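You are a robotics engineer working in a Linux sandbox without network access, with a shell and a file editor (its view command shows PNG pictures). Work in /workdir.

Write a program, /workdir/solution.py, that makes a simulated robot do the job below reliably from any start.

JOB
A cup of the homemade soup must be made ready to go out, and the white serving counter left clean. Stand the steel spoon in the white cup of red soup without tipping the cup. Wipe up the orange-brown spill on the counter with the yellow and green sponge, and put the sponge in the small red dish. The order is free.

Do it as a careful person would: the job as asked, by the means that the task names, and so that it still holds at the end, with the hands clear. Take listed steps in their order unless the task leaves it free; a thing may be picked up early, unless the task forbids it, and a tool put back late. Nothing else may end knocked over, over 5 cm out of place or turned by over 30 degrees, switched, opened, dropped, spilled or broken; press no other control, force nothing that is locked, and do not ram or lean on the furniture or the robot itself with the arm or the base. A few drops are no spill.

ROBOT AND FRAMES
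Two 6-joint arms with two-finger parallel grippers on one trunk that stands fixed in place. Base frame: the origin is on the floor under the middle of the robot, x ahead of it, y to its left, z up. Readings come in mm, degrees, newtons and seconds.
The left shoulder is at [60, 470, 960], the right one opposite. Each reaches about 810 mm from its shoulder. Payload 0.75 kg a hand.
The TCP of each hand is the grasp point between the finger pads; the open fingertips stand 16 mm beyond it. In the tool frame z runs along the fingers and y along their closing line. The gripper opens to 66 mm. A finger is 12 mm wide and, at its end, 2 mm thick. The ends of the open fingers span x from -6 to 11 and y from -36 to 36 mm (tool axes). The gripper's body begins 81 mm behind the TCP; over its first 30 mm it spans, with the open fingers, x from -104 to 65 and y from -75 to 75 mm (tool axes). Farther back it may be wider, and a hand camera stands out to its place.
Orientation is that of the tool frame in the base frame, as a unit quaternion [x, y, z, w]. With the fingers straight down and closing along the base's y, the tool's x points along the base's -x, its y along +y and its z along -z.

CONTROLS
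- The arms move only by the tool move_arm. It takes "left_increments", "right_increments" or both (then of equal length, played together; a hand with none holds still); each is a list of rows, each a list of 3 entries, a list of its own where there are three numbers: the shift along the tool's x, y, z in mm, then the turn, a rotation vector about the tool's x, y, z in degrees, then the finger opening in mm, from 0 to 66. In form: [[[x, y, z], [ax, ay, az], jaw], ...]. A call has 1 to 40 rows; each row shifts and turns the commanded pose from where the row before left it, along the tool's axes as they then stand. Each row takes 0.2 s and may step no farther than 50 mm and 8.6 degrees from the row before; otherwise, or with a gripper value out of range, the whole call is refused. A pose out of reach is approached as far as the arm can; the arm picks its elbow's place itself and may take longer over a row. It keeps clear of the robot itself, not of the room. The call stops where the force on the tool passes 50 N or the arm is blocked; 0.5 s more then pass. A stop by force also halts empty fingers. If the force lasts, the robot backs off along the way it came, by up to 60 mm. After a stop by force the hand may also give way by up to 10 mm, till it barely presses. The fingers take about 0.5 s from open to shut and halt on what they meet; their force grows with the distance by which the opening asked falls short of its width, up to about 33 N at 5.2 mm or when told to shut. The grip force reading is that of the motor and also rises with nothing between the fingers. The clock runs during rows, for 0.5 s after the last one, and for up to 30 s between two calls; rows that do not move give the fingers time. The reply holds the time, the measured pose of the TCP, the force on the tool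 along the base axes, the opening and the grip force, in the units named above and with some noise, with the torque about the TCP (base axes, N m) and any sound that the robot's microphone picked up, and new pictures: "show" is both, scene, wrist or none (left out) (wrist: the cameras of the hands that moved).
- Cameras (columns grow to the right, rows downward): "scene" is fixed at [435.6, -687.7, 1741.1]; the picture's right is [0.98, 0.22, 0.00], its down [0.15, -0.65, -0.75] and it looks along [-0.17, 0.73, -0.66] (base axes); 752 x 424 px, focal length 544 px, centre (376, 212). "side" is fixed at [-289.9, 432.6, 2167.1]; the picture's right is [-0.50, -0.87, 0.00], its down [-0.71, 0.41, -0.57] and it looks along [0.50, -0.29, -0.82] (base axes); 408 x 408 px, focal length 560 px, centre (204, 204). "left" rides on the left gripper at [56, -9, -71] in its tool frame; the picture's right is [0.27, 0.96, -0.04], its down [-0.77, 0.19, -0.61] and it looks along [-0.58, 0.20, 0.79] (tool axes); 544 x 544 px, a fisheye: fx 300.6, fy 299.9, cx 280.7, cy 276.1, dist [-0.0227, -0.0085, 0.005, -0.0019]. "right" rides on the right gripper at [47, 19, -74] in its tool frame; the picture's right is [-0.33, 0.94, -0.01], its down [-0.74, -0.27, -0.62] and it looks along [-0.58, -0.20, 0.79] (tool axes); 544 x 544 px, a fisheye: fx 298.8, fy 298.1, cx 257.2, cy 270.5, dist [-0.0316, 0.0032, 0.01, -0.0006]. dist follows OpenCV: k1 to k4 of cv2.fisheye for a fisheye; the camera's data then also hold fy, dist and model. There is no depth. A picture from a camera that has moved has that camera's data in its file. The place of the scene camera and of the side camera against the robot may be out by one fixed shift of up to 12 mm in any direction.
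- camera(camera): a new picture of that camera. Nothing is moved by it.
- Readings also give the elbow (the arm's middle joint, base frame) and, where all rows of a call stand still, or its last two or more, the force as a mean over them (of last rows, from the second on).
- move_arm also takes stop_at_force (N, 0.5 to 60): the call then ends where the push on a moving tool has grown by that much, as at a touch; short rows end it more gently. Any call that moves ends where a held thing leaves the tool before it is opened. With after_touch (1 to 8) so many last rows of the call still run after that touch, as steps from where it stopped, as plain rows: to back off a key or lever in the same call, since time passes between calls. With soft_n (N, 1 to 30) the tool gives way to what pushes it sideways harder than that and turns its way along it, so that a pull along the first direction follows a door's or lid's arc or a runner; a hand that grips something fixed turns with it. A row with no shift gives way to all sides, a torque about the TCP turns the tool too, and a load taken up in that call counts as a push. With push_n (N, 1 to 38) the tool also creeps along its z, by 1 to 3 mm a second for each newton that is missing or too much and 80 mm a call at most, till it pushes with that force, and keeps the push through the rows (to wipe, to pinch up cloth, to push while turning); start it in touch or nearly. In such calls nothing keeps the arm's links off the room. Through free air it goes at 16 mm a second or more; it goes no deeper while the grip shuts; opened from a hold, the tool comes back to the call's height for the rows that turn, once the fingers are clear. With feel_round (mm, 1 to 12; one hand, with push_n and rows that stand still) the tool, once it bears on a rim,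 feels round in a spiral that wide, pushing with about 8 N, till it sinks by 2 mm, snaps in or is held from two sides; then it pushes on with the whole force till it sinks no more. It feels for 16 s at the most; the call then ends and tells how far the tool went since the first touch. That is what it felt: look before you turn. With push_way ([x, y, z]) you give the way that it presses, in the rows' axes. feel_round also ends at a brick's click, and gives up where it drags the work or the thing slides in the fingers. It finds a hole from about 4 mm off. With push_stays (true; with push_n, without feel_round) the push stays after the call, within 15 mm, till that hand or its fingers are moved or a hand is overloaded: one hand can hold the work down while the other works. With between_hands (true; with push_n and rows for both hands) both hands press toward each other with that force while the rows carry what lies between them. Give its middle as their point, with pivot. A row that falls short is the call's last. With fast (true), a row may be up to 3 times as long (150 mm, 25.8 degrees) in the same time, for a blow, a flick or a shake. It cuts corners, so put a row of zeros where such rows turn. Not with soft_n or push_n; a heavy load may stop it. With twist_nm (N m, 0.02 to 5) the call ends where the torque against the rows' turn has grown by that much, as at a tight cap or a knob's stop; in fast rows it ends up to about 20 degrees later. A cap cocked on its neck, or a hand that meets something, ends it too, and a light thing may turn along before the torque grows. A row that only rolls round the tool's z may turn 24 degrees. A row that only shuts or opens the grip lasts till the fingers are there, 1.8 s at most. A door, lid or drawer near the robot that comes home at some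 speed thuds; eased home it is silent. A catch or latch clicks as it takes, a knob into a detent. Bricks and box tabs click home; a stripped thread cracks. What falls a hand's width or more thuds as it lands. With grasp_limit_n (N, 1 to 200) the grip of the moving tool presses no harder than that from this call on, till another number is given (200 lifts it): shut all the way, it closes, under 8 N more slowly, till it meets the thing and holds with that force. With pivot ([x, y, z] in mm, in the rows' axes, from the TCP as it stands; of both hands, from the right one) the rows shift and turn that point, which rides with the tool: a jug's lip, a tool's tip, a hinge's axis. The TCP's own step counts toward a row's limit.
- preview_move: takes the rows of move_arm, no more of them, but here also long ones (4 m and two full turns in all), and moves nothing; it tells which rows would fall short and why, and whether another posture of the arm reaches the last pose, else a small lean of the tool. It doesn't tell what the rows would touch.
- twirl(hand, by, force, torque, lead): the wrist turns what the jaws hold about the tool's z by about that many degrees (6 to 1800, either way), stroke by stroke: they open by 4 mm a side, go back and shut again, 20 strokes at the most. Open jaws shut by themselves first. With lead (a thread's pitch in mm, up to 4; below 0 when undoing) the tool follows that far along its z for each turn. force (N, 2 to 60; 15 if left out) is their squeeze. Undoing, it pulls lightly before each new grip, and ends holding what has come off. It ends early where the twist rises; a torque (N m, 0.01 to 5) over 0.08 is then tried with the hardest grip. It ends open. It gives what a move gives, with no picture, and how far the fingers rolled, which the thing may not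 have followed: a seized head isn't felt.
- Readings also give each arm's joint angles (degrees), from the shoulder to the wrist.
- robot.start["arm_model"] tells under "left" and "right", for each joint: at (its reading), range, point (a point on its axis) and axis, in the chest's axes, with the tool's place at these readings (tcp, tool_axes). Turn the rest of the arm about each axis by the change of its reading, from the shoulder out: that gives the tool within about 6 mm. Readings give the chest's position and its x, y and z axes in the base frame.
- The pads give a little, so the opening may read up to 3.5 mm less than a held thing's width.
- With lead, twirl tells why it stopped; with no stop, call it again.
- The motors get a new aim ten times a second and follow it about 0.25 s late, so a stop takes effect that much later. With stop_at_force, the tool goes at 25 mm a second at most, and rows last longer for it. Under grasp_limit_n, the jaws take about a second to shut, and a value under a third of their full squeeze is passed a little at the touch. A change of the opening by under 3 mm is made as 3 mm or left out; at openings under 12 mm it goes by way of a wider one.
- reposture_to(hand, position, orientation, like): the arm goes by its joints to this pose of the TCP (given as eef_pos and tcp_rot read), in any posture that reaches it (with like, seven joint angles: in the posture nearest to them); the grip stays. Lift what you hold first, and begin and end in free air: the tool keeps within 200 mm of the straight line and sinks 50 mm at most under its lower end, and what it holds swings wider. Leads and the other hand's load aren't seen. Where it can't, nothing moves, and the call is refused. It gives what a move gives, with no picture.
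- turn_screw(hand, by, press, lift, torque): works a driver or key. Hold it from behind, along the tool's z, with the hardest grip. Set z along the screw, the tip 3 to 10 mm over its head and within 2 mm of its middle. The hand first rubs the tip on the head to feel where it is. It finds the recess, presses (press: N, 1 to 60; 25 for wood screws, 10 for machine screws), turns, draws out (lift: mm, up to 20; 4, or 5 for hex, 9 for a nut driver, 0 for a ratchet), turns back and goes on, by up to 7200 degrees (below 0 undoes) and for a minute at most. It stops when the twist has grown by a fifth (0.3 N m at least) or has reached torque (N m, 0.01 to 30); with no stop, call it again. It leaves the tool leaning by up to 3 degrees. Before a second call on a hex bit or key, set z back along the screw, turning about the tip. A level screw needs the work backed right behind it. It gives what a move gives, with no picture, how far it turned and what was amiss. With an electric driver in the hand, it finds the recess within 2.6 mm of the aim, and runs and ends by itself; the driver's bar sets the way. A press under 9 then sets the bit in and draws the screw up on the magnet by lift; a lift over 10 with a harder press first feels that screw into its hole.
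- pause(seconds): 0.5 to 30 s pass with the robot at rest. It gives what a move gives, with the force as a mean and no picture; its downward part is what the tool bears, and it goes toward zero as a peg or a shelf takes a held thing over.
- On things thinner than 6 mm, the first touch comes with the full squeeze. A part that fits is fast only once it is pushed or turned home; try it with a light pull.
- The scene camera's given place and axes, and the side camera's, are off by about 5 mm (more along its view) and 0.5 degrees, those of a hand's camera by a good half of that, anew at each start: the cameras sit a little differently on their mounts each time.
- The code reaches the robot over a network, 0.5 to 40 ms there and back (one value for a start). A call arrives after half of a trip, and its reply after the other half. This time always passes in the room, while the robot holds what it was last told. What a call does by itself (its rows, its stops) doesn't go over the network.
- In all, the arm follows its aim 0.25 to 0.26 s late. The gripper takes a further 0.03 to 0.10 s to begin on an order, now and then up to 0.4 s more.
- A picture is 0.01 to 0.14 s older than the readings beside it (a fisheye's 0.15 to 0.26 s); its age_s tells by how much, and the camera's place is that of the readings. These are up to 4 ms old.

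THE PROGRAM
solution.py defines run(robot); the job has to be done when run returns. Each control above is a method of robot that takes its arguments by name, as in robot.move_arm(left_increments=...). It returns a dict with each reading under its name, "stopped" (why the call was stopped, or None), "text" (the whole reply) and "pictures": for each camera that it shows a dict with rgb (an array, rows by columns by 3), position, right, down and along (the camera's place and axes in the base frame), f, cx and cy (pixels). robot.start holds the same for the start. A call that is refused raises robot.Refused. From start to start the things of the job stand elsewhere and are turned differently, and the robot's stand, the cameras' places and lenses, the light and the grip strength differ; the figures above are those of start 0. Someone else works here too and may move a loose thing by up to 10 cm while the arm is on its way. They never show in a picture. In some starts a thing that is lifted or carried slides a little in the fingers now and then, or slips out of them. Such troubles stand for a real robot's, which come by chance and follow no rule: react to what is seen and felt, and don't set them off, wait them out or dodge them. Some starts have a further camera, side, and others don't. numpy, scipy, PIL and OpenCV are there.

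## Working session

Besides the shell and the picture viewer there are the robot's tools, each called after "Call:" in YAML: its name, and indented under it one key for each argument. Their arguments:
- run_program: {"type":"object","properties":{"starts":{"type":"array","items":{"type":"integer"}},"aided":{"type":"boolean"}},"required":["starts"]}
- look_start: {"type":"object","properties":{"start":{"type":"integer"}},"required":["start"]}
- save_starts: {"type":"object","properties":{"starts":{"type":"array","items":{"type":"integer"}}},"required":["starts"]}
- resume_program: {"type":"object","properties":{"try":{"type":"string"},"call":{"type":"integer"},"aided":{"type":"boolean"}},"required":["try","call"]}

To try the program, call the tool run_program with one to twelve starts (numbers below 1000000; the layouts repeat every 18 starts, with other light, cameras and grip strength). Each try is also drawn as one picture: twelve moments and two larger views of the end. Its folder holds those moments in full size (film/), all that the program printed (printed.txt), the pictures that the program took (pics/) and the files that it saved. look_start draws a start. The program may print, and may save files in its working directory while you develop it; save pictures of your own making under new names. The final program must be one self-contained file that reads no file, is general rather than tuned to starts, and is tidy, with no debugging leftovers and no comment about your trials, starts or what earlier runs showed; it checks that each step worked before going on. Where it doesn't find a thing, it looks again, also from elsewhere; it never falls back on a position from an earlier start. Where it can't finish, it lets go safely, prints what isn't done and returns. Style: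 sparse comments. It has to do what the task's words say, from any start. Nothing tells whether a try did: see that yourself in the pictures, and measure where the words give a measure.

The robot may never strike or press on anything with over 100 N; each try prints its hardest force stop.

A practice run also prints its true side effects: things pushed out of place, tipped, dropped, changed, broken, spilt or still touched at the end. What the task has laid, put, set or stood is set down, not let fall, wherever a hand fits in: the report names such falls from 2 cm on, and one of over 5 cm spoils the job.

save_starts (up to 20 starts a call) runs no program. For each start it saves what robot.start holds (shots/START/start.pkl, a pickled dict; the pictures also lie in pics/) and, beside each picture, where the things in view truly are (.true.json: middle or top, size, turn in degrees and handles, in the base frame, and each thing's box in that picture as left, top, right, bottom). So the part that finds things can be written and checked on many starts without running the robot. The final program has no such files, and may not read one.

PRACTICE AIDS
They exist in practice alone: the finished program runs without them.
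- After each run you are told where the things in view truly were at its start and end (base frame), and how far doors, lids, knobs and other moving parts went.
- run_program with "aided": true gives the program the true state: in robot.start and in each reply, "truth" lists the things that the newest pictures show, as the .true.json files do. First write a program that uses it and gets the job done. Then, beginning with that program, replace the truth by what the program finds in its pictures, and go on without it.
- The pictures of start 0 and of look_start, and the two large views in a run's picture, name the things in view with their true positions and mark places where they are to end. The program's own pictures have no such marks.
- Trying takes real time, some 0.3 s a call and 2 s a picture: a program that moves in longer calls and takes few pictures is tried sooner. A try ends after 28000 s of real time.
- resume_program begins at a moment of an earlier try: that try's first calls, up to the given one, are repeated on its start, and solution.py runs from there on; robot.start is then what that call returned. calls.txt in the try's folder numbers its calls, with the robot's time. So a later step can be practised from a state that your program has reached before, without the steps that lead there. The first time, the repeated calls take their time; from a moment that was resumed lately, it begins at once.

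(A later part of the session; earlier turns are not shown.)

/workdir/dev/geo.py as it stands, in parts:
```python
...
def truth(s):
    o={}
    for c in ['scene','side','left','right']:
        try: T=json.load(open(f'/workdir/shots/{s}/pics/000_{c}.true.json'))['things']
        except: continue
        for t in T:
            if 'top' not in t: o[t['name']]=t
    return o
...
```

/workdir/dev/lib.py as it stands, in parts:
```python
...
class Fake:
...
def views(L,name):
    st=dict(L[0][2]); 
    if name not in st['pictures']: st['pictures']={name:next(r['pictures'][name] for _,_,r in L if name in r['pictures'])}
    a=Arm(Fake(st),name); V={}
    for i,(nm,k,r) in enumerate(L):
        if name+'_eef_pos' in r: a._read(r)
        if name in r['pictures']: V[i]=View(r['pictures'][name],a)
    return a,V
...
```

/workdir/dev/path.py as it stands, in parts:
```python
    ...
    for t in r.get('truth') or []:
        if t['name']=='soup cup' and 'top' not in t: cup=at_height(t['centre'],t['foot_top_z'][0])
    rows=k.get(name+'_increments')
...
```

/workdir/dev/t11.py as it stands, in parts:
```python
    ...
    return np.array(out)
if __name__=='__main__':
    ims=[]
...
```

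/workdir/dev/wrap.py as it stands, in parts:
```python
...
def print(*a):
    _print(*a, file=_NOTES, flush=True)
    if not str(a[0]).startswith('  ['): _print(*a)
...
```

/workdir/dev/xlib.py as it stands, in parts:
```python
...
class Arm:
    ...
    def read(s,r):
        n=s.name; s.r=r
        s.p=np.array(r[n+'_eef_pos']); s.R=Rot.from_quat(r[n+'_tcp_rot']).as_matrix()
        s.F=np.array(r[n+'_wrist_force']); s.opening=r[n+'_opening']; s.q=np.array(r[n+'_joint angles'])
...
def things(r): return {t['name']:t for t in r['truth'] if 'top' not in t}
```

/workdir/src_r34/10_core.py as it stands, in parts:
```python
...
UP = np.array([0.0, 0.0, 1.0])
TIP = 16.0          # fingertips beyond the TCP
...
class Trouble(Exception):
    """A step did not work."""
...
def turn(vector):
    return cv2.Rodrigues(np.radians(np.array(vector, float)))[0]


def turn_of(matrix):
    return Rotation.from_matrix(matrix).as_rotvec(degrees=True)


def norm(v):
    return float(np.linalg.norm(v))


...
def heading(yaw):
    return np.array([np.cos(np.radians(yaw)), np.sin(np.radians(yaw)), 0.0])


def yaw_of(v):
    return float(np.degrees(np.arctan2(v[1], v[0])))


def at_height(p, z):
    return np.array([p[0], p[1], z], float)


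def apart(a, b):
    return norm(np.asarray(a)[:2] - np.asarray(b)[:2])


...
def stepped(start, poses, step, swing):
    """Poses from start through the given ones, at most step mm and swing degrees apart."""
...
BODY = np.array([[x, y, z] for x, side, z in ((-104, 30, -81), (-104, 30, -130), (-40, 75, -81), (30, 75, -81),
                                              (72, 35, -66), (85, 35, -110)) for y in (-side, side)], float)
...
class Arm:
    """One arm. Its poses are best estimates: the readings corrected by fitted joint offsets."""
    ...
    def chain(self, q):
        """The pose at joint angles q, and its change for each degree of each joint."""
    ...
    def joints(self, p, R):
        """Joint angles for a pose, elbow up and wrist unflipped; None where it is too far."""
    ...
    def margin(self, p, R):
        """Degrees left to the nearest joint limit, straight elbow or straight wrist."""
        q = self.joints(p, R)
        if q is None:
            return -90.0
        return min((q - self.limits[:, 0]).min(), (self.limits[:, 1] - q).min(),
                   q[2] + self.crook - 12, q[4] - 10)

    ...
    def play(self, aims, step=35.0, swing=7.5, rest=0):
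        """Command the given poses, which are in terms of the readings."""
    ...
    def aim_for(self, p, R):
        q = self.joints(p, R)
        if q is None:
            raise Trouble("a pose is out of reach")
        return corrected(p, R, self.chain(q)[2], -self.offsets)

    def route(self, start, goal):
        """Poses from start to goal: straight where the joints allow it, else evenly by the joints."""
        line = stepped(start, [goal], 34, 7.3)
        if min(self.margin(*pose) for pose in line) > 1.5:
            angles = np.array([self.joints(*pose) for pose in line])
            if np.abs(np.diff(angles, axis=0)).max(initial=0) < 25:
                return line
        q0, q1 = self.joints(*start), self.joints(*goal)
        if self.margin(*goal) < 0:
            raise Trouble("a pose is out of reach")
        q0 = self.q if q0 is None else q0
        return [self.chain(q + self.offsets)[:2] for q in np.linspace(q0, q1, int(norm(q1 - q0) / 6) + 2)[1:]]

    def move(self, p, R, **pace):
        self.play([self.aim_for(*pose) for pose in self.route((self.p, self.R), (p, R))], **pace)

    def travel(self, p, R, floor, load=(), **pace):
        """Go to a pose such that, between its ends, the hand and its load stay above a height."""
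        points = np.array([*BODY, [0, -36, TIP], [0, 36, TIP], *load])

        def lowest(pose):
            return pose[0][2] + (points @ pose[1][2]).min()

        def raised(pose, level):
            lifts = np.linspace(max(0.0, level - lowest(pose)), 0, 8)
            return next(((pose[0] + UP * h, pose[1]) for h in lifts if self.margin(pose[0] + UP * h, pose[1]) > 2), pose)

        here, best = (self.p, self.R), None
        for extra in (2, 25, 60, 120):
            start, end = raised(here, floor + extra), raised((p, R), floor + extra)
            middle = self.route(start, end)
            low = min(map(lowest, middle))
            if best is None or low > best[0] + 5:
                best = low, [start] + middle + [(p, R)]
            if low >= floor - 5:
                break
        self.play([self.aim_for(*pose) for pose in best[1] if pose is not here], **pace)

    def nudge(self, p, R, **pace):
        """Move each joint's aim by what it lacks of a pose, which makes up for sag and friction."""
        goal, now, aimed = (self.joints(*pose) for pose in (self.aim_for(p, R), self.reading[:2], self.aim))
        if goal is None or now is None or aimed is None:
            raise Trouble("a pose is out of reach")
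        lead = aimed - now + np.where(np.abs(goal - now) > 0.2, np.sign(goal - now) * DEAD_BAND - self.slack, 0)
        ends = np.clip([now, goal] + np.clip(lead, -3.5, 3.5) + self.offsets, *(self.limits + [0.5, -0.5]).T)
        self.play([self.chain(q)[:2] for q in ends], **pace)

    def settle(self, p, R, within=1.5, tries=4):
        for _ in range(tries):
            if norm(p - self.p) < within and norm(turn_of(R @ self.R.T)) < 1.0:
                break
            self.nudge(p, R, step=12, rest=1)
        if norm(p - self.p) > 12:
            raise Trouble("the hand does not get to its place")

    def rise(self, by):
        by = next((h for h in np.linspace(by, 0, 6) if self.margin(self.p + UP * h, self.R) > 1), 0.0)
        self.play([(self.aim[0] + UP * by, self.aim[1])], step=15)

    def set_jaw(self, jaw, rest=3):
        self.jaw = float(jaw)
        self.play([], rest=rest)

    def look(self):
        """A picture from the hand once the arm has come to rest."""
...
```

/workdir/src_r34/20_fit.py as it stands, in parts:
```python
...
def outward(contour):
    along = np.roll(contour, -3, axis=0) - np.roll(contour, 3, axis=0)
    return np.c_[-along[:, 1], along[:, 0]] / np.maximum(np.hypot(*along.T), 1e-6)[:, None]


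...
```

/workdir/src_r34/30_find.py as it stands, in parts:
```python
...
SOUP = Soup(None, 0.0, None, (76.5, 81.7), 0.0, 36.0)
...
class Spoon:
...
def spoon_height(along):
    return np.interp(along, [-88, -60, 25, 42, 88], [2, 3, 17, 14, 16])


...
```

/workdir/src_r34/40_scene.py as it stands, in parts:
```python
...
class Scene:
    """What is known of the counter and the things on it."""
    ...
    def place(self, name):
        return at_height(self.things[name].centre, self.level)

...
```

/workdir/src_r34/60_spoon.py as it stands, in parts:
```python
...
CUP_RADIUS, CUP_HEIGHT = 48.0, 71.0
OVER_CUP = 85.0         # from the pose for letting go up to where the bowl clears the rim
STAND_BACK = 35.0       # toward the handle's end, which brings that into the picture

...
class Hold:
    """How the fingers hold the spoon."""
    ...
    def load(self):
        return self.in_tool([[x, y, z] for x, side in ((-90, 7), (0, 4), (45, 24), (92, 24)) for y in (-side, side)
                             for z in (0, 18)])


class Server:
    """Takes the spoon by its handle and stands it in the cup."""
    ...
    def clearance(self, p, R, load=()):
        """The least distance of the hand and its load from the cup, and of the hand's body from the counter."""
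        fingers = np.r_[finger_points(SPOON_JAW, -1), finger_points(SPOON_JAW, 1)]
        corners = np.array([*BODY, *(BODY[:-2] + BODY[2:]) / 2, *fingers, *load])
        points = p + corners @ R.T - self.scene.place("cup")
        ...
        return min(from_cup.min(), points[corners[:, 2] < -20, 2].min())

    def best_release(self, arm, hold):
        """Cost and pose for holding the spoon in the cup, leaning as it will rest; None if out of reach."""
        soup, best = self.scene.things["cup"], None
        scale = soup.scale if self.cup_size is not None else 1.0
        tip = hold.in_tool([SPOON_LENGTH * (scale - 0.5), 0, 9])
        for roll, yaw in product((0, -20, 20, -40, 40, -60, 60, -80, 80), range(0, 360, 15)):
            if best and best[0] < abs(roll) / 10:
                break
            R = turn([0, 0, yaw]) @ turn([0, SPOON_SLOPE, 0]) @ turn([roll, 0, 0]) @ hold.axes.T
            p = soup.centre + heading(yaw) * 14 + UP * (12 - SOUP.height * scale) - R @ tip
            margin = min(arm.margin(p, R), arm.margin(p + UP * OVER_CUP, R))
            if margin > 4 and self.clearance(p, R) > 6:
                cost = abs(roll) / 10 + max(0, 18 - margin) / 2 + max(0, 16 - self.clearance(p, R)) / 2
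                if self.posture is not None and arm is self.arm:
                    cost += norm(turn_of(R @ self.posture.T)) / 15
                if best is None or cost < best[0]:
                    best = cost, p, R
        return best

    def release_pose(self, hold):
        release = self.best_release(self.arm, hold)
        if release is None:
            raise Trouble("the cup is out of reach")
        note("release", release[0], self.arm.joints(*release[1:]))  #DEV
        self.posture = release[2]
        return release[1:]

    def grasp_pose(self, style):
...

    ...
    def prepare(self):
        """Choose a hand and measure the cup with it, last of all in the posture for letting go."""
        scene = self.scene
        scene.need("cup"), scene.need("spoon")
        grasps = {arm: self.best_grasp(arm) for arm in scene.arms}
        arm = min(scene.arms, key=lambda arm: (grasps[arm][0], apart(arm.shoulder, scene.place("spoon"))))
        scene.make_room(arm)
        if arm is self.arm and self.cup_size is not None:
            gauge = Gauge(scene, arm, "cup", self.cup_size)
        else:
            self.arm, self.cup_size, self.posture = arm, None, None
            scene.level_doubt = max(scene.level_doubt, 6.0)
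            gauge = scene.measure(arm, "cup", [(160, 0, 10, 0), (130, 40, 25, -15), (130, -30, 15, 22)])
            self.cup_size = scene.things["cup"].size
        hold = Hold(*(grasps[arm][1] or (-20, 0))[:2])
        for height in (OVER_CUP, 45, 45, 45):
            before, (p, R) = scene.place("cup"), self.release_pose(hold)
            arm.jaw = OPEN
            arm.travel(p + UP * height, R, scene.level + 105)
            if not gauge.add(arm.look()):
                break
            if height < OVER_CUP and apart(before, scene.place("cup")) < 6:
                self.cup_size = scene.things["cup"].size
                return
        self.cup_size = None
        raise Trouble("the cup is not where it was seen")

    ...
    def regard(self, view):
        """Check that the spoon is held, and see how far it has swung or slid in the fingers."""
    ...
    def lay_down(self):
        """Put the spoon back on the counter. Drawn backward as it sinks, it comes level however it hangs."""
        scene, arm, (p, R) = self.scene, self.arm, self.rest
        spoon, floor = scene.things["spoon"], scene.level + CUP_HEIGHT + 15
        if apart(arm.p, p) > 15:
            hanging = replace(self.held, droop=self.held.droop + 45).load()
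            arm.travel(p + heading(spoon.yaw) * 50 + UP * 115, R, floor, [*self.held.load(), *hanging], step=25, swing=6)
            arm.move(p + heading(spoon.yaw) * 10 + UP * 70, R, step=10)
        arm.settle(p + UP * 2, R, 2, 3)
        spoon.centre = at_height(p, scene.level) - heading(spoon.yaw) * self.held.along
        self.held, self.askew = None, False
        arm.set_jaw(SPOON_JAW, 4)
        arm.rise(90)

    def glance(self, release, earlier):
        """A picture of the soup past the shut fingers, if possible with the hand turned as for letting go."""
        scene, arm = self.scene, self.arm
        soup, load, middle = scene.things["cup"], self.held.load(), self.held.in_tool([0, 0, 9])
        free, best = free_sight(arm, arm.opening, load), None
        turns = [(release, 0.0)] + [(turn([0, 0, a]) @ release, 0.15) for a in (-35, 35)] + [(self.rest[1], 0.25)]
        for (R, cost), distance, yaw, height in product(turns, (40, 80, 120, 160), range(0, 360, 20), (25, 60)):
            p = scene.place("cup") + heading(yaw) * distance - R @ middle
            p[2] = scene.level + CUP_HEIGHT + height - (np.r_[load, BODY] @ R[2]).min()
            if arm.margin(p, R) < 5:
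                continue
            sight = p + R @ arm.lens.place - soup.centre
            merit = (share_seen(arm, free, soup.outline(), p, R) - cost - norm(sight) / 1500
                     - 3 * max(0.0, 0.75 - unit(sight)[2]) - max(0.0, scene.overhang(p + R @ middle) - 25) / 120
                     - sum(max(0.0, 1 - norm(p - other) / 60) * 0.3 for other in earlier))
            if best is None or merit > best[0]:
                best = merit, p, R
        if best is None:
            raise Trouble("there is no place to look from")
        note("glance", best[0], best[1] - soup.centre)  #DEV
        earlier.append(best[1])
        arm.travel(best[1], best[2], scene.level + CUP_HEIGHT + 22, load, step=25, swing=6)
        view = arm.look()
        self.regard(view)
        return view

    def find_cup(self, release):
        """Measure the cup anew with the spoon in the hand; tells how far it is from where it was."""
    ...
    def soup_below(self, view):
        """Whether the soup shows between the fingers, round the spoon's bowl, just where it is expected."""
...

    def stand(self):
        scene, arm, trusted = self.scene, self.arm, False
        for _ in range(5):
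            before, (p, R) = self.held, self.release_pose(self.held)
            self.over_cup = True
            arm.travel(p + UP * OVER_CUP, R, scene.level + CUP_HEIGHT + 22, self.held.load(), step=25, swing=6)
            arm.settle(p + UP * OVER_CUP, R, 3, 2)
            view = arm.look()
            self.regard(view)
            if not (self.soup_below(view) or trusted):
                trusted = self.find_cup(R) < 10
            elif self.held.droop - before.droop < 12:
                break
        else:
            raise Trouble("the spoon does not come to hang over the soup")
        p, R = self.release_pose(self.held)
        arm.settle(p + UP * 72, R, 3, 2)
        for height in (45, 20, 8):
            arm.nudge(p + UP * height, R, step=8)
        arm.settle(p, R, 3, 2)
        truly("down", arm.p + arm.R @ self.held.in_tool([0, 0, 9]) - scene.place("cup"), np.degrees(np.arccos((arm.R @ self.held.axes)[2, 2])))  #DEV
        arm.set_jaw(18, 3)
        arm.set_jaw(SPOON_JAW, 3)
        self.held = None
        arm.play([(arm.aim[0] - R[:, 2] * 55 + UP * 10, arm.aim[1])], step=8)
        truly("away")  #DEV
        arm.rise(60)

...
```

```bash
cd /workdir && python3 - <<'E'
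p='src/10_core.py'; s=open(p).read()
a=s.index("    def route(self, start, goal):"); b=s.index("    def nudge(")
s=s[:a]+'''    def route(self, start, goal):
        """Poses from start to goal: straight where the joints allow it, else evenly by the joints."""
        line, q0, q1 = stepped(start, [goal], 34, 7.3), self.joints(*start), self.joints(*goal)
        q0 = self.q if q0 is None else q0
        if min(self.margin(*pose) for pose in line) > 1.5:
            if np.abs(np.diff([q0] + [self.joints(*pose) for pose in line], axis=0)).max() < 25:
                return line
        if self.margin(*goal) < 0:
            raise Trouble("a pose is out of reach")
        return [self.chain(q + self.offsets)[:2] for q in np.linspace(q0, q1, int(norm(q1 - q0) / 6) + 2)[1:]]

    def lifted(self, p, R, by):
        """A pose so much higher; where the arm is too short for that, the fingers lean outward."""
        axis = heading(yaw_of(p - self.shoulder) - 90)
        for height, lean in product(np.linspace(by, 0, 6)[:-1], range(0, int(min(by / 2, 40)) + 1, 2)):
            pose = p + UP * height, turn(axis * lean) @ R
            if self.margin(*pose) > 2:
                return pose
        return p, R

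    def move(self, p, R, **pace):
        self.play([self.aim_for(*pose) for pose in self.route((self.p, self.R), (p, R))], **pace)

    def travel(self, p, R, floor, load=(), **pace):
        """Go to a pose such that, between its ends, the hand and its load stay above a height."""
        points = np.array([*BODY, [0, -36, TIP], [0, 36, TIP], *load])

        def lowest(pose):
            return pose[0][2] + (points @ pose[1][2]).min()

        here, best = (self.p, self.R), None
        for extra in (2, 25, 60, 120):
            start, end = (self.lifted(*pose, max(0.0, floor + extra - lowest(pose))) for pose in (here, (p, R)))
            middle = self.route(start, end)
            low = min(map(lowest, middle))
            if best is None or low > best[0] + 5:
                best = low, start, middle
            if low >= floor - 5:
                break
        _, start, middle = best
        poses = [start] * (norm(start[0] - here[0]) > 1) + middle + self.route(middle[-1], (p, R))
        self.play([self.aim_for(*pose) for pose in poses], **pace)

'''+s[b:]
s=s.replace('''        if goal is None or now is None or aimed is None:
            raise''','''        if goal is None or now is None or aimed is None or np.abs(goal - now).max() > 70:
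            raise''')
s=s.replace('''        for _ in range(tries):
            if norm(p - self.p) < within and norm(turn_of(R @ self.R.T)) < 1.0:
                break
''','''        for done in range(4):
            off = norm(p - self.p)
            if (off < within and norm(turn_of(R @ self.R.T)) < 1.0) or (done >= tries and off < 12):
                break
''')
a=s.index("    def rise(self, by):"); b=s.index("    def set_jaw(")
s=s[:a]+'''    def rise(self, by):
        p, R = self.lifted(self.p, self.R, by)
        self.play([(self.aim[0] + p - self.p, R @ self.R.T @ self.aim[1])], step=15, swing=4)

'''+s[b:]
open(p,'w').write(s)

p='src/60_spoon.py'; s=open(p).read()
s=s.replace("STAND_BACK = 35.0 ","CARRY_HEIGHT = 120.0    # clears the cup even where the arm trails below its aim\nSTAND_BACK = 35.0 ")
s=s.replace("UP * (12 - SOUP.height * scale)","UP * (8 - SOUP.height * scale)").replace("OVER_CUP = 85.0 ","OVER_CUP = 90.0 ")
s=s.replace("cost += norm(turn_of(R @ self.posture.T)) / 15","cost += norm(arm.joints(p, R) - self.posture) / 20")
s=s.replace("self.posture = release[2]","self.posture = self.arm.joints(*release[1:])")
s=s.replace("(OVER_CUP, 45, 45, 45)","(OVER_CUP, 50, 50, 50)")
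s=s.replace("            arm.travel(p + UP * height, R, scene.level + 105)","            arm.travel(p + UP * height, R, scene.level + CARRY_HEIGHT)")
s=s.replace("scene.level + CUP_HEIGHT + 22","scene.level + CARRY_HEIGHT")
s=s.replace('''        spoon, floor = scene.things["spoon"], scene.level + CUP_HEIGHT + 15''','''        spoon, floor = scene.things["spoon"], scene.level + CARRY_HEIGHT''')
s=s.replace("range(0, 360, 20), (25, 60))","range(0, 360, 20), (45, 75))")
a=s.index("    def stand(self):"); b=s.index("        for height in (45, 20, 8):")
s=s[:a]+'''    def stand(self):
        scene, arm, trusted = self.scene, self.arm, False
        p, R = self.release_pose(self.held)
        for _ in range(6):
            self.over_cup = True
            arm.travel(p + UP * OVER_CUP, R, scene.level + CARRY_HEIGHT, self.held.load(), step=25, swing=6)
            arm.settle(p + UP * OVER_CUP, R, 3, 2)
            view = arm.look()
            self.regard(view)
            ready = self.soup_below(view) or trusted
            if not ready:
                trusted = self.find_cup(R) < 10
            p, R = self.release_pose(self.held)
            if ready and norm(turn_of(R @ arm.R.T)) < 20:
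                break
        else:
            raise Trouble("the spoon does not come to hang over the soup")
        arm.settle(p + UP * 78, R, 4, 2)
'''+s[b:]
s=s.replace("for height in (45, 20, 8):","for height in (50, 24, 10):")
open(p,'w').write(s)
E
./build.sh; cd dev; python3 t28.py | cut -d' ' -f1,9- | head -18
```

```text
 spill oh173 cup184 inf None 1.7 (-20, 0, 0) 5.5s 0.1s
 spill oh145 cup140 8.8 (-20, 20, 0) 1.7 (-20, 0, 0) 5.1s 0.1s
 spill oh110 cup128 13.7 (-35, 20, 0) 1.7 (-20, 0, 0) 4.8s 0.2s
 spill oh91 cup118 2.3 (-20, 0, 0) inf None 5.2s 0.1s
 spill oh113 cup133 1.9 (-20, 0, 0) inf None 5.2s 0.1s
 spill oh49 cup157 6.0 (-20, 0, 0) 10.3 (-20, -10, 16) 5.4s 0.2s
 spill oh80 cup158 inf None 2.3 (-20, 0, 0) 5.2s 0.1s
 spill oh160 cup159 14.9 (-20, 30, 8) 2.3 (-20, 0, 0) 4.9s 0.1s
 cup280 17.9 (-50, 30, 0) 2.3 (-20, 0, 0) 5.2s 0.1s
 spill oh200 cup246 inf None 6.5 (-20, 0, 0) 4.9s 0.3s
10 oh213 cup235 inf None 2.9 (-20, -20, 0) 5.3s 0.1s
11 oh126 cup153 inf None 1.7 (-20, 0, 0) 5.1s 0.1s
12 oh80 cup134 inf None 6.3 (-20, -10, 8) 4.8s 0.1s
13 oh130 cup170 27.6 (-35, 10, 16) 2.9 (-20, -20, 0) 4.9s 0.2s
14 oh143 cup189 inf None 1.7 (-20, 0, 0) 4.9s 0.1s
15 5.2s 0.0s
16 oh203 cup228 inf None 2.9 (-20, -20, 0) 5.0s 0.1s
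17 5.0s 0.0s
```

Call:
run_program:
  starts: [6,10,18,22,27,29,32,33,24,28,30,31]
  aided: true

```text
start 6: the program ran to its end; ended at 225 s after 174 calls; force stops 0; side effects: none; picture: runs/035_start6/film.png
truly, at the start (base frame, mm): soup spoon middle [407.0, -62.0, 939.0], turned 86.0 degrees; sponge middle [437.0, 232.0, 946.0]; sponge dish top [421.0, 379.0, 934.0], turned 173.0 degrees; red sponge dish middle [421.0, 379.0, 937.0], turned 173.0 degrees; soup cup middle [563.0, -89.0, 963.0], turned -131.0 degrees
truly, at the end (base frame, mm): soup spoon middle [601.0, -106.0, 994.0], turned 152.0 degrees; soup cup top [563.0, -89.0, 936.0], turned -131.0 degrees; sponge middle [423.0, 376.0, 950.0]; sponge dish top [421.0, 379.0, 934.0], turned 173.0 degrees; red sponge dish middle [421.0, 379.0, 937.0], turned 173.0 degrees; mug middle [495.0, 693.0, 986.0], turned -33.0 degrees; cup rack middle [531.0, 768.0, 992.0], turned -93.0 degrees; mug middle [579.0, 748.0, 986.0], turned -93.0 degrees
The job is done.

start 10: the program ran to its end; ended at 238 s after 176 calls; force stops 0; side effects: none; picture: runs/035_start10/film.png
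truly, at the start (base frame, mm): soup spoon middle [329.0, -134.0, 938.0], turned 95.0 degrees; sponge middle [350.0, 233.0, 945.0]; sponge dish top [409.0, 362.0, 933.0], turned 153.0 degrees; red sponge dish middle [409.0, 362.0, 936.0], turned 153.0 degrees; soup cup middle [496.0, 32.0, 962.0], turned -73.0 degrees
truly, at the end (base frame, mm): soup spoon middle [496.0, 65.0, 992.0], turned -92.0 degrees; soup cup top [495.0, 24.0, 935.0], turned -70.0 degrees; sponge middle [408.0, 361.0, 949.0]; sponge dish top [409.0, 362.0, 933.0], turned 153.0 degrees; red sponge dish middle [409.0, 362.0, 936.0], turned 153.0 degrees; mug middle [482.0, 704.0, 985.0], turned -32.0 degrees; cup rack middle [517.0, 779.0, 990.0], turned -92.0 degrees; mug middle [565.0, 760.0, 985.0], turned -92.0 degrees
The job is done.

start 18: the program ran to its end; ended at 234 s after 180 calls; force stops 0; side effects: none; picture: runs/035_start18/film.png
truly, at the start (base frame, mm): soup spoon middle [335.0, -139.0, 959.0], turned 79.0 degrees; soup cup top [502.0, -61.0, 956.0], turned 32.0 degrees; sponge middle [348.0, 212.0, 966.0]; sponge dish top [378.0, 403.0, 954.0], turned -54.0 degrees; red sponge dish middle [378.0, 403.0, 957.0], turned -54.0 degrees; soup cup middle [502.0, -61.0, 984.0], turned 32.0 degrees
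truly, at the end (base frame, mm): soup spoon middle [515.0, -22.0, 1015.0], turned -107.0 degrees; soup cup top [502.0, -62.0, 956.0], turned 32.0 degrees; sponge middle [372.0, 403.0, 970.0]; sponge dish top [378.0, 403.0, 954.0], turned -54.0 degrees; red sponge dish middle [378.0, 403.0, 957.0], turned -54.0 degrees; mug middle [478.0, 711.0, 1008.0], turned -31.0 degrees; cup rack middle [514.0, 789.0, 1013.0], turned -91.0 degrees
The job is done.

start 22: the program ran to its end; ended at 225 s after 174 calls; force stops 0; side effects: none; picture: runs/035_start22/film.png
truly, at the start (base frame, mm): soup spoon middle [361.0, 464.0, 961.0], turned -56.0 degrees; sponge middle [197.0, 706.0, 968.0]; sponge dish top [139.0, 837.0, 956.0], turned 116.0 degrees; soup cup middle [448.0, 565.0, 986.0], turned -79.0 degrees; far fridge door middle [642.0, -428.0, 1119.0], turned to 0.0 degrees (shut 0.0, open 110.0); near fridge door middle [229.0, -862.0, 1119.0], turned to 0.0 degrees (shut 0.0, open 110.0)
truly, at the end (base frame, mm): soup spoon middle [459.0, 525.0, 1017.0], turned 106.0 degrees; soup cup top [448.0, 565.0, 958.0], turned -79.0 degrees; sponge middle [135.0, 833.0, 972.0]; sponge dish top [139.0, 837.0, 956.0], turned 116.0 degrees; soup cup middle [448.0, 565.0, 986.0], turned -79.0 degrees; far fridge door middle [642.0, -428.0, 1119.0], turned to 0.0 degrees (shut 0.0, open 110.0); near fridge door middle [229.0, -862.0, 1119.0], turned to 0.0 degrees (shut 0.0, open 110.0)
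truly, parts that move: far fridge door turns from 0 (shut) to 110 (open) degrees: 0 at the start, 0 to 0 on the way, 0 at the end; near fridge door turns from 0 (shut) to 110 (open) degrees: 0 at the start, 0 to 0 on the way, 0 at the end
The job is done.

start 27: the program ran to its end; ended at 278 s after 213 calls; force stops 0; side effects: none; picture: runs/035_start27/film.png
truly, at the start (base frame, mm): soup spoon middle [374.0, -103.0, 978.0], turned -80.0 degrees; sponge middle [367.0, 204.0, 985.0]; sponge dish top [443.0, 344.0, 973.0], turned 171.0 degrees; red sponge dish middle [443.0, 344.0, 976.0], turned 171.0 degrees
truly, at the end (base frame, mm): soup spoon middle [622.0, -80.0, 1036.0], turned 102.0 degrees; soup cup top [612.0, -38.0, 975.0], turned -176.0 degrees; sponge middle [441.0, 344.0, 990.0]; sponge dish top [442.0, 345.0, 973.0], turned 171.0 degrees; red sponge dish middle [442.0, 345.0, 976.0], turned 171.0 degrees; mug middle [431.0, 733.0, 1028.0], turned -24.0 degrees; cup rack middle [458.0, 817.0, 1034.0], turned -84.0 degrees; mug middle [511.0, 804.0, 1028.0], turned -84.0 degrees
Trouble: the cup cannot be measured
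The job is done.

start 29: the program ran to its end; ended at 222 s after 172 calls; force stops 0; side effects: none; picture: runs/035_start29/film.png
truly, at the start (base frame, mm): soup spoon middle [354.0, -124.0, 956.0], turned 92.0 degrees; sponge middle [341.0, 242.0, 963.0]; sponge dish top [459.0, 378.0, 951.0], turned 31.0 degrees; red sponge dish middle [459.0, 378.0, 954.0], turned 31.0 degrees; soup cup middle [507.0, -123.0, 981.0], turned 17.0 degrees
truly, at the end (base frame, mm): soup spoon middle [548.0, -133.0, 1012.0], turned 171.0 degrees; soup cup top [507.0, -123.0, 953.0], turned 17.0 degrees; sponge middle [453.0, 379.0, 967.0]; sponge dish top [459.0, 378.0, 951.0], turned 31.0 degrees; red sponge dish middle [459.0, 378.0, 954.0], turned 31.0 degrees; mug middle [427.0, 756.0, 1004.0], turned -27.0 degrees; cup rack middle [457.0, 836.0, 1010.0], turned -87.0 degrees; mug middle [508.0, 820.0, 1004.0], turned -87.0 degrees; soup cup middle [507.0, -123.0, 981.0], turned 17.0 degrees
The job is done.

start 32: the program ran to its end; ended at 211 s after 170 calls; force stops 0; side effects: none; picture: runs/035_start32/film.png
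truly, at the start (base frame, mm): soup spoon middle [388.0, -157.0, 952.0], turned 114.0 degrees; soup cup top [577.0, -154.0, 949.0], turned 145.0 degrees; sponge middle [373.0, 177.0, 959.0]; sponge dish top [496.0, 254.0, 947.0], turned -60.0 degrees; red sponge dish middle [496.0, 254.0, 950.0], turned -60.0 degrees; soup cup middle [577.0, -154.0, 977.0], turned 145.0 degrees
truly, at the end (base frame, mm): soup spoon middle [619.0, -165.0, 1008.0], turned 170.0 degrees; soup cup top [578.0, -154.0, 949.0], turned 145.0 degrees; sponge middle [495.0, 254.0, 963.0]; sponge dish top [496.0, 254.0, 947.0], turned -60.0 degrees; mug middle [500.0, 679.0, 1000.0], turned -31.0 degrees; red sponge dish middle [496.0, 254.0, 950.0], turned -60.0 degrees; cup rack middle [535.0, 757.0, 1006.0], turned -91.0 degrees; mug middle [585.0, 738.0, 1000.0], turned -91.0 degrees; mug middle [502.0, 837.0, 1000.0], turned 29.0 degrees
The job is done.

start 33: the program ran to its end; ended at 203 s after 172 calls; force stops 0; side effects: none; picture: runs/035_start33/film.png
truly, at the start (base frame, mm): soup spoon middle [381.0, 18.0, 932.0], turned -85.0 degrees; soup cup top [517.0, 13.0, 929.0], turned -86.0 degrees; sponge middle [510.0, 331.0, 939.0]; sponge dish top [459.0, 528.0, 927.0], turned -69.0 degrees; red sponge dish middle [459.0, 528.0, 930.0], turned -69.0 degrees; far fridge door middle [11.0, -785.0, 1088.0], turned to 0.0 degrees (shut 0.0, open 110.0); mug middle [462.0, 836.0, 980.0], turned -26.0 degrees
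truly, at the end (base frame, mm): soup spoon middle [523.0, 53.0, 988.0], turned -102.0 degrees; sponge middle [458.0, 527.0, 943.0]; sponge dish top [459.0, 528.0, 927.0], turned -69.0 degrees; red sponge dish middle [459.0, 528.0, 930.0], turned -69.0 degrees; mug middle [462.0, 836.0, 980.0], turned -26.0 degrees; far fridge door middle [11.0, -785.0, 1088.0], turned to 0.0 degrees (shut 0.0, open 110.0)
truly, parts that move: far fridge door turns from 0 (shut) to 110 (open) degrees: 0 at the start, 0 to 0 on the way, 0 at the end
The job is done.

start 24: the program ran to its end; ended at 223 s after 170 calls; force stops 0; side effects: none; picture: runs/035_start24/film.png
truly, at the start (base frame, mm): soup spoon middle [407.0, -62.0, 939.0], turned 86.0 degrees; soup cup top [563.0, -89.0, 936.0], turned -131.0 degrees; sponge middle [437.0, 232.0, 946.0]; sponge dish top [421.0, 379.0, 934.0], turned 173.0 degrees; red sponge dish middle [421.0, 379.0, 937.0], turned 173.0 degrees; mug middle [495.0, 693.0, 986.0], turned -33.0 degrees
truly, at the end (base frame, mm): soup spoon middle [583.0, -54.0, 994.0], turned -118.0 degrees; soup cup top [563.0, -89.0, 936.0], turned -131.0 degrees; sponge middle [424.0, 379.0, 950.0]; sponge dish top [420.0, 377.0, 934.0], turned 173.0 degrees; red sponge dish middle [420.0, 377.0, 937.0], turned 173.0 degrees; mug middle [495.0, 693.0, 986.0], turned -33.0 degrees; cup rack middle [531.0, 768.0, 992.0], turned -93.0 degrees; mug middle [579.0, 748.0, 986.0], turned -93.0 degrees
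The job is done.

start 28: the program ran to its end; ended at 244 s after 186 calls; force stops 0; side effects: none; picture: runs/035_start28/film.png
truly, at the start (base frame, mm): soup spoon middle [329.0, -134.0, 938.0], turned 95.0 degrees; soup cup top [496.0, 32.0, 935.0], turned -73.0 degrees; sponge middle [350.0, 233.0, 945.0]; sponge dish top [409.0, 362.0, 933.0], turned 153.0 degrees; red sponge dish middle [409.0, 362.0, 936.0], turned 153.0 degrees; soup cup middle [496.0, 32.0, 962.0], turned -73.0 degrees
truly, at the end (base frame, mm): soup spoon middle [479.0, 69.0, 992.0], turned -66.0 degrees; soup cup top [496.0, 32.0, 935.0], turned -73.0 degrees; sponge middle [408.0, 362.0, 949.0]; sponge dish top [409.0, 362.0, 933.0], turned 153.0 degrees; red sponge dish middle [409.0, 362.0, 936.0], turned 153.0 degrees; mug middle [482.0, 704.0, 985.0], turned -32.0 degrees; cup rack middle [517.0, 779.0, 990.0], turned -92.0 degrees; mug middle [565.0, 760.0, 985.0], turned -92.0 degrees; mug middle [487.0, 858.0, 985.0], turned 28.0 degrees
The job is done.

start 30: the program ran to its end; ended at 442 s after 288 calls; force stops 0; side effects: none; picture: runs/035_start30/film.png
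truly, at the start (base frame, mm): soup spoon middle [455.0, -117.0, 984.0], turned -77.0 degrees; soup cup top [569.0, -188.0, 980.0], turned -128.0 degrees; sponge middle [425.0, 260.0, 991.0]; sponge dish top [551.0, 281.0, 978.0], turned 101.0 degrees; red sponge dish middle [551.0, 281.0, 981.0], turned 101.0 degrees; soup cup middle [569.0, -188.0, 1009.0], turned -128.0 degrees
truly, at the end (base frame, mm): soup spoon middle [500.0, -51.0, 984.0], turned -76.0 degrees; soup cup top [569.0, -188.0, 980.0], turned -128.0 degrees; sponge middle [548.0, 276.0, 995.0]; sponge dish top [550.0, 281.0, 978.0], turned 101.0 degrees; red sponge dish middle [550.0, 281.0, 981.0], turned 101.0 degrees; mug middle [561.0, 757.0, 1033.0], turned 14.0 degrees; soup cup middle [569.0, -188.0, 1009.0], turned -128.0 degrees
Trouble: the spoon is not under the hand
Trouble: the spoon is out of this hand's reach
Trouble: the spoon is out of this hand's reach
Trouble: the spoon is out of this hand's reach
Trouble: the spoon is out of this hand's reach
Trouble: the spoon is out of this hand's reach
Trouble: the spoon is out of this hand's reach
Trouble: the spoon is out of this hand's reach
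Trouble: the spoon is out of this hand's reach
Trouble: the spoon is out of this hand's reach
Not done: the spoon does not stand in the cup

start 31: the program ran to its end; ended at 447 s after 277 calls; force stops 0; side effects: none; picture: runs/035_start31/film.png
truly, at the start (base frame, mm): soup spoon middle [392.0, -75.0, 972.0], turned -95.0 degrees; sponge middle [393.0, 236.0, 979.0]; sponge dish top [436.0, 431.0, 967.0], turned 177.0 degrees; red sponge dish middle [436.0, 431.0, 970.0], turned 177.0 degrees
truly, at the end (base frame, mm): soup spoon middle [474.0, -84.0, 972.0], turned -90.0 degrees; soup cup top [562.0, -87.0, 969.0], turned -85.0 degrees; sponge middle [435.0, 432.0, 983.0]; sponge dish top [436.0, 431.0, 967.0], turned 177.0 degrees; red sponge dish middle [436.0, 431.0, 970.0], turned 177.0 degrees; mug middle [447.0, 762.0, 1021.0], turned -40.0 degrees
Trouble: the spoon is not under the hand
Trouble: the spoon is out of this hand's reach
Trouble: the spoon is out of this hand's reach
Trouble: the spoon is out of this hand's reach
Trouble: the spoon is out of this hand's reach
Trouble: the spoon is out of this hand's reach
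Trouble: the spoon is out of this hand's reach
Trouble: the spoon is out of this hand's reach
Trouble: the spoon is out of this hand's reach
Trouble: the spoon is out of this hand's reach
Not done: the spoon does not stand in the cup
```

```bash
cd /workdir && cp -r src src_r35; sed -n '/cup 1/,$p' runs/035_start27/notes.txt | cut -c1-130 | head -30; grep -B3 -A3 'cannot be' runs/035_start27/notes.txt | cut -c1-130; cd dev && cat > t33.py <<'E'
from lib import *
from multiprocessing import Pool
import collections
cv2.setNumThreads(1)
CUPS={15:(517,13),17:(529,-84)}
def mk(s):
    d=load(s); T={**truth(s+18),**truth(s)}
    for n in ('left','right'):
        if n not in d['pictures']: d['pictures'][n]=load(0)['pictures'][n]
    sc=Scene.__new__(Scene); sc.arms=[Arm(Fake(d),n) for n in ('left','right')]; sc.level=T['soup spoon']['foot_top_z'][0]
    cup=T['soup cup']['centre'] if 'soup cup' in T else CUPS[s]
    sc.things={'cup':replace(SOUP,centre=at_height(cup,sc.level+36),size=np.array(SOUP.usual))}
    sc.spots=[at_height(p,sc.level) for p in (cup,T['soup spoon']['centre'],T['sponge']['centre'])]
    return sc,T['soup spoon']
def cases(s,n):
    sc,t=mk(s); rng=np.random.default_rng(s)
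    while n:
        d=heading(rng.uniform(0,360))*rng.uniform(50,100); c=np.array(t['centre'])+d; yaw=t['yaw']+rng.uniform(-8,8)
        if d@heading(45 if s==4 else 0)<-10: continue
        if min(apart(c+heading(yaw)*u,sc.place('cup'))-w for u,w in ((-85,6),(-50,5),(-20,4),(10,4),(65,23)))<46+10: continue
        sc.things['spoon']=Spoon(c,yaw,1); n-=1; yield sc
def one(s):
    out=[]
    for sc in cases(s,25):
        v=Server(sc); best=(99,None)
        for arm in sc.arms:
            for along,roll,pitch in product((-20,-35,-5,-50,10,25,-70),(0,-8,8,-16,16,-24,24,-32,32),(0,-10,10,-20,20,-30,30,-40,40)):
                cost=abs(along+20)/5+abs(pitch)/8+abs(roll)/2
                if cost>=best[0] or spoon_height(along)-12.5*abs(np.sin(np.radians(roll)))<2: continue
                p,R=v.grasp_pose((along,pitch,roll))
                if min(arm.margin(p+UP*h,R) for h in (-15,20))>3 and v.clearance(p,R)>6:
                    cost+=0 if v.best_release(arm,Hold(along,pitch)) else 30
                    if cost<best[0]: best=cost,(along,pitch,roll)
        out.append(best)
    return out
if __name__=='__main__':
    R=Pool(2).map(one,range(18))
    for s,r in enumerate(R): print(s,[b[1] if b[0]<30 else ('NOREL',b[1]) for b in r if b[0]>7])
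E
time python3 t33.py
```

```text
110 cup 1  [611.3 -45.1 1007.6] 37.1 [76.2 81.3] [0.0 -0.4 0.3 -0.6 0.3 -0.0] miss 0.80 0.86
110 cup 1  [611.3 -45.1 1007.6] 175.9 [76.2 81.3] [0.0 -0.4 0.3 -0.6 0.3 -0.0] miss 0.80 0.86
120 cup 2  [606.6 -38.6 1011.7] 37.1 [76.6 81.8] [0.0 -0.2 0.4 -0.7 -0.2 0.4] miss 0.88 1.39
Trouble: the cup cannot be measured
132 cup 1  [614.2 -30.3 1012.9] 134.0 [76.8 82.1] [0.0 0.1 -0.1 1.3 -2.0 0.8] miss 0.53 0.67
132 cup 1  [614.2 -30.3 1012.9] 170.3 [76.8 82.1] [0.0 0.1 -0.1 1.3 -2.0 0.8] miss 0.53 0.67
135 cup 2  [610.8 -27.8 1014.4] 170.3 [77.4 82.7] [0.0 -0.3 -0.3 1.8 -1.4 -0.0] miss 0.62 0.66
138 cup 3  [612.0 -29.5 1014.2] 170.3 [78.3 83.7] [0.0 -0.7 -0.3 1.9 -0.5 0.3] miss 0.70 0.86
138 release 8.79 [39.1 37.2 59.4 -54.9 22.4 -88.4]
141 cup 4  [612.0 -31.1 1016.3] 170.3 [78.2 83.2] [0.0 -0.6 -0.3 1.6 -0.9 0.7] miss 0.85 0.82
141 cup 4 mouth [612.0 -31.8 1019.5] 170.3 [77.8 84.4] [0.0 -0.6 -0.4 1.5 -1.1 0.9] miss 0.66 0.86
141 release 8.52 [38.9 36.6 59.4 -52.9 23.3 -90.7]
144 cup 4  [612.3 -31.9 1017.5] 170.3 [77.4 84.1] [-0.0 -0.4 -0.7 1.6 -0.8 0.9] miss 1.02 0.87
148 spoon ([373.2 -94.4 980.8] 280.0 0.75)
151 spoon ([375.2 -92.4 980.8] 280.0 0.63)
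151 style right (-20 0 0)
156 spoon ([374.6 -94.6 980.8] 281.0 0.61)
159 spoon ([375.6 -94.4 980.8] 282.0 0.61)
173 shut [-0.1 -0.4 -6.7] 7.80 974.8
176 hold 7.80 33.1 0.70 -20 0
177 release 8.67 [39.0 36.6 59.9 -53.8 22.8 -89.9]
183 hold 7.80 33.2 0.71 -20 0
183 below 0 0
183 glance 0.66 [-149.0 44.5 176.6]
186 hold 7.80 33.4 0.83 -21 2
186 cup 1  [613.4 -27.6 1011.6] 50.2 [77.5 84.1] [-0.0 -0.3 -0.6 1.4 -0.8 0.6] miss 0.74 0.50
186 cup 1  [613.4 -27.6 1011.6] 170.3 [77.5 84.1] [-0.0 -0.3 -0.6 1.4 -0.8 0.6] miss 0.74 0.50
186 release 9.40 [38.7 37.6 57.8 -46.1 23.3 -96.8]
191 hold 7.80 32.5 0.76 -23 6
191 below 0 0
110 cup 1  [611.3 -45.1 1007.6] 37.1 [76.2 81.3] [0.0 -0.4 0.3 -0.6 0.3 -0.0] miss 0.80 0.86
110 cup 1  [611.3 -45.1 1007.6] 175.9 [76.2 81.3] [0.0 -0.4 0.3 -0.6 0.3 -0.0] miss 0.80 0.86
120 cup 2  [606.6 -38.6 1011.7] 37.1 [76.6 81.8] [0.0 -0.2 0.4 -0.7 -0.2 0.4] miss 0.88 1.39
Trouble: the cup cannot be measured
132 cup 1  [614.2 -30.3 1012.9] 134.0 [76.8 82.1] [0.0 0.1 -0.1 1.3 -2.0 0.8] miss 0.53 0.67
132 cup 1  [614.2 -30.3 1012.9] 170.3 [76.8 82.1] [0.0 0.1 -0.1 1.3 -2.0 0.8] miss 0.53 0.67
135 cup 2  [610.8 -27.8 1014.4] 170.3 [77.4 82.7] [0.0 -0.3 -0.3 1.8 -1.4 -0.0] miss 0.62 0.66
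0 []
1 [(-5, -10, 8), (-5, -10, 16), ('NOREL', (10, -30, 0)), (-50, 20, 0), (-5, -10, 32), (-50, 40, 0), (-50, 30, 0)]
2 [(-20, -20, 24), (-20, 0, 16), (-50, 30, 0), (-50, 30, 0), (-50, 30, 0), (-50, 30, 0), (-50, 30, 0)]
3 [(-70, 30, 0), (-70, 30, 0), (-50, 20, 0), (-70, 30, 0), (-50, 20, 0), (-35, 40, 0), (-50, 30, 0)]
4 [(-50, 20, 0), (-50, 20, 0), (-70, 40, 0), (-50, 30, 0)]
5 []
6 [(-50, 40, 0), (-5, 0, -24), (-70, 20, 0), (-35, 10, -8), (-20, 0, -24), (-20, 0, -16)]
7 [('NOREL', (10, -30, 0)), (-70, 30, 0), (-20, -10, 24), (-5, 0, 32), (-50, 40, 0), (-5, 0, 32), (-20, 0, 24)]
8 []
9 [(-5, -10, 8)]
10 []
11 [(-50, 40, 0), (-20, 0, -16), (-70, 20, 0), (-5, -10, -32), (-70, 20, 0), (-50, 30, 0), (-70, 40, 0), (-20, 0, -16)]
12 [(-20, -10, 16), (-20, 0, 24), (-20, -20, 16), (-20, -10, 24), ('NOREL', None)]
13 [(-20, 0, 24), (-20, -10, 16), (-20, 0, 16), (-35, -10, 16), (-5, -10, 8)]
14 []
15 [(-20, 0, 32), (-70, 20, 0), (-50, 30, 0), (-5, -10, 16), (-70, 20, 0), ('NOREL', (10, -30, 0)), (-50, 40, 0)]
16 []
17 [(-5, -10, -16), (-20, 0, -24), (-70, 30, 0), (-35, 40, 0)]
real	0m31.428s
user	0m59.085s
sys	0m0.224s
```

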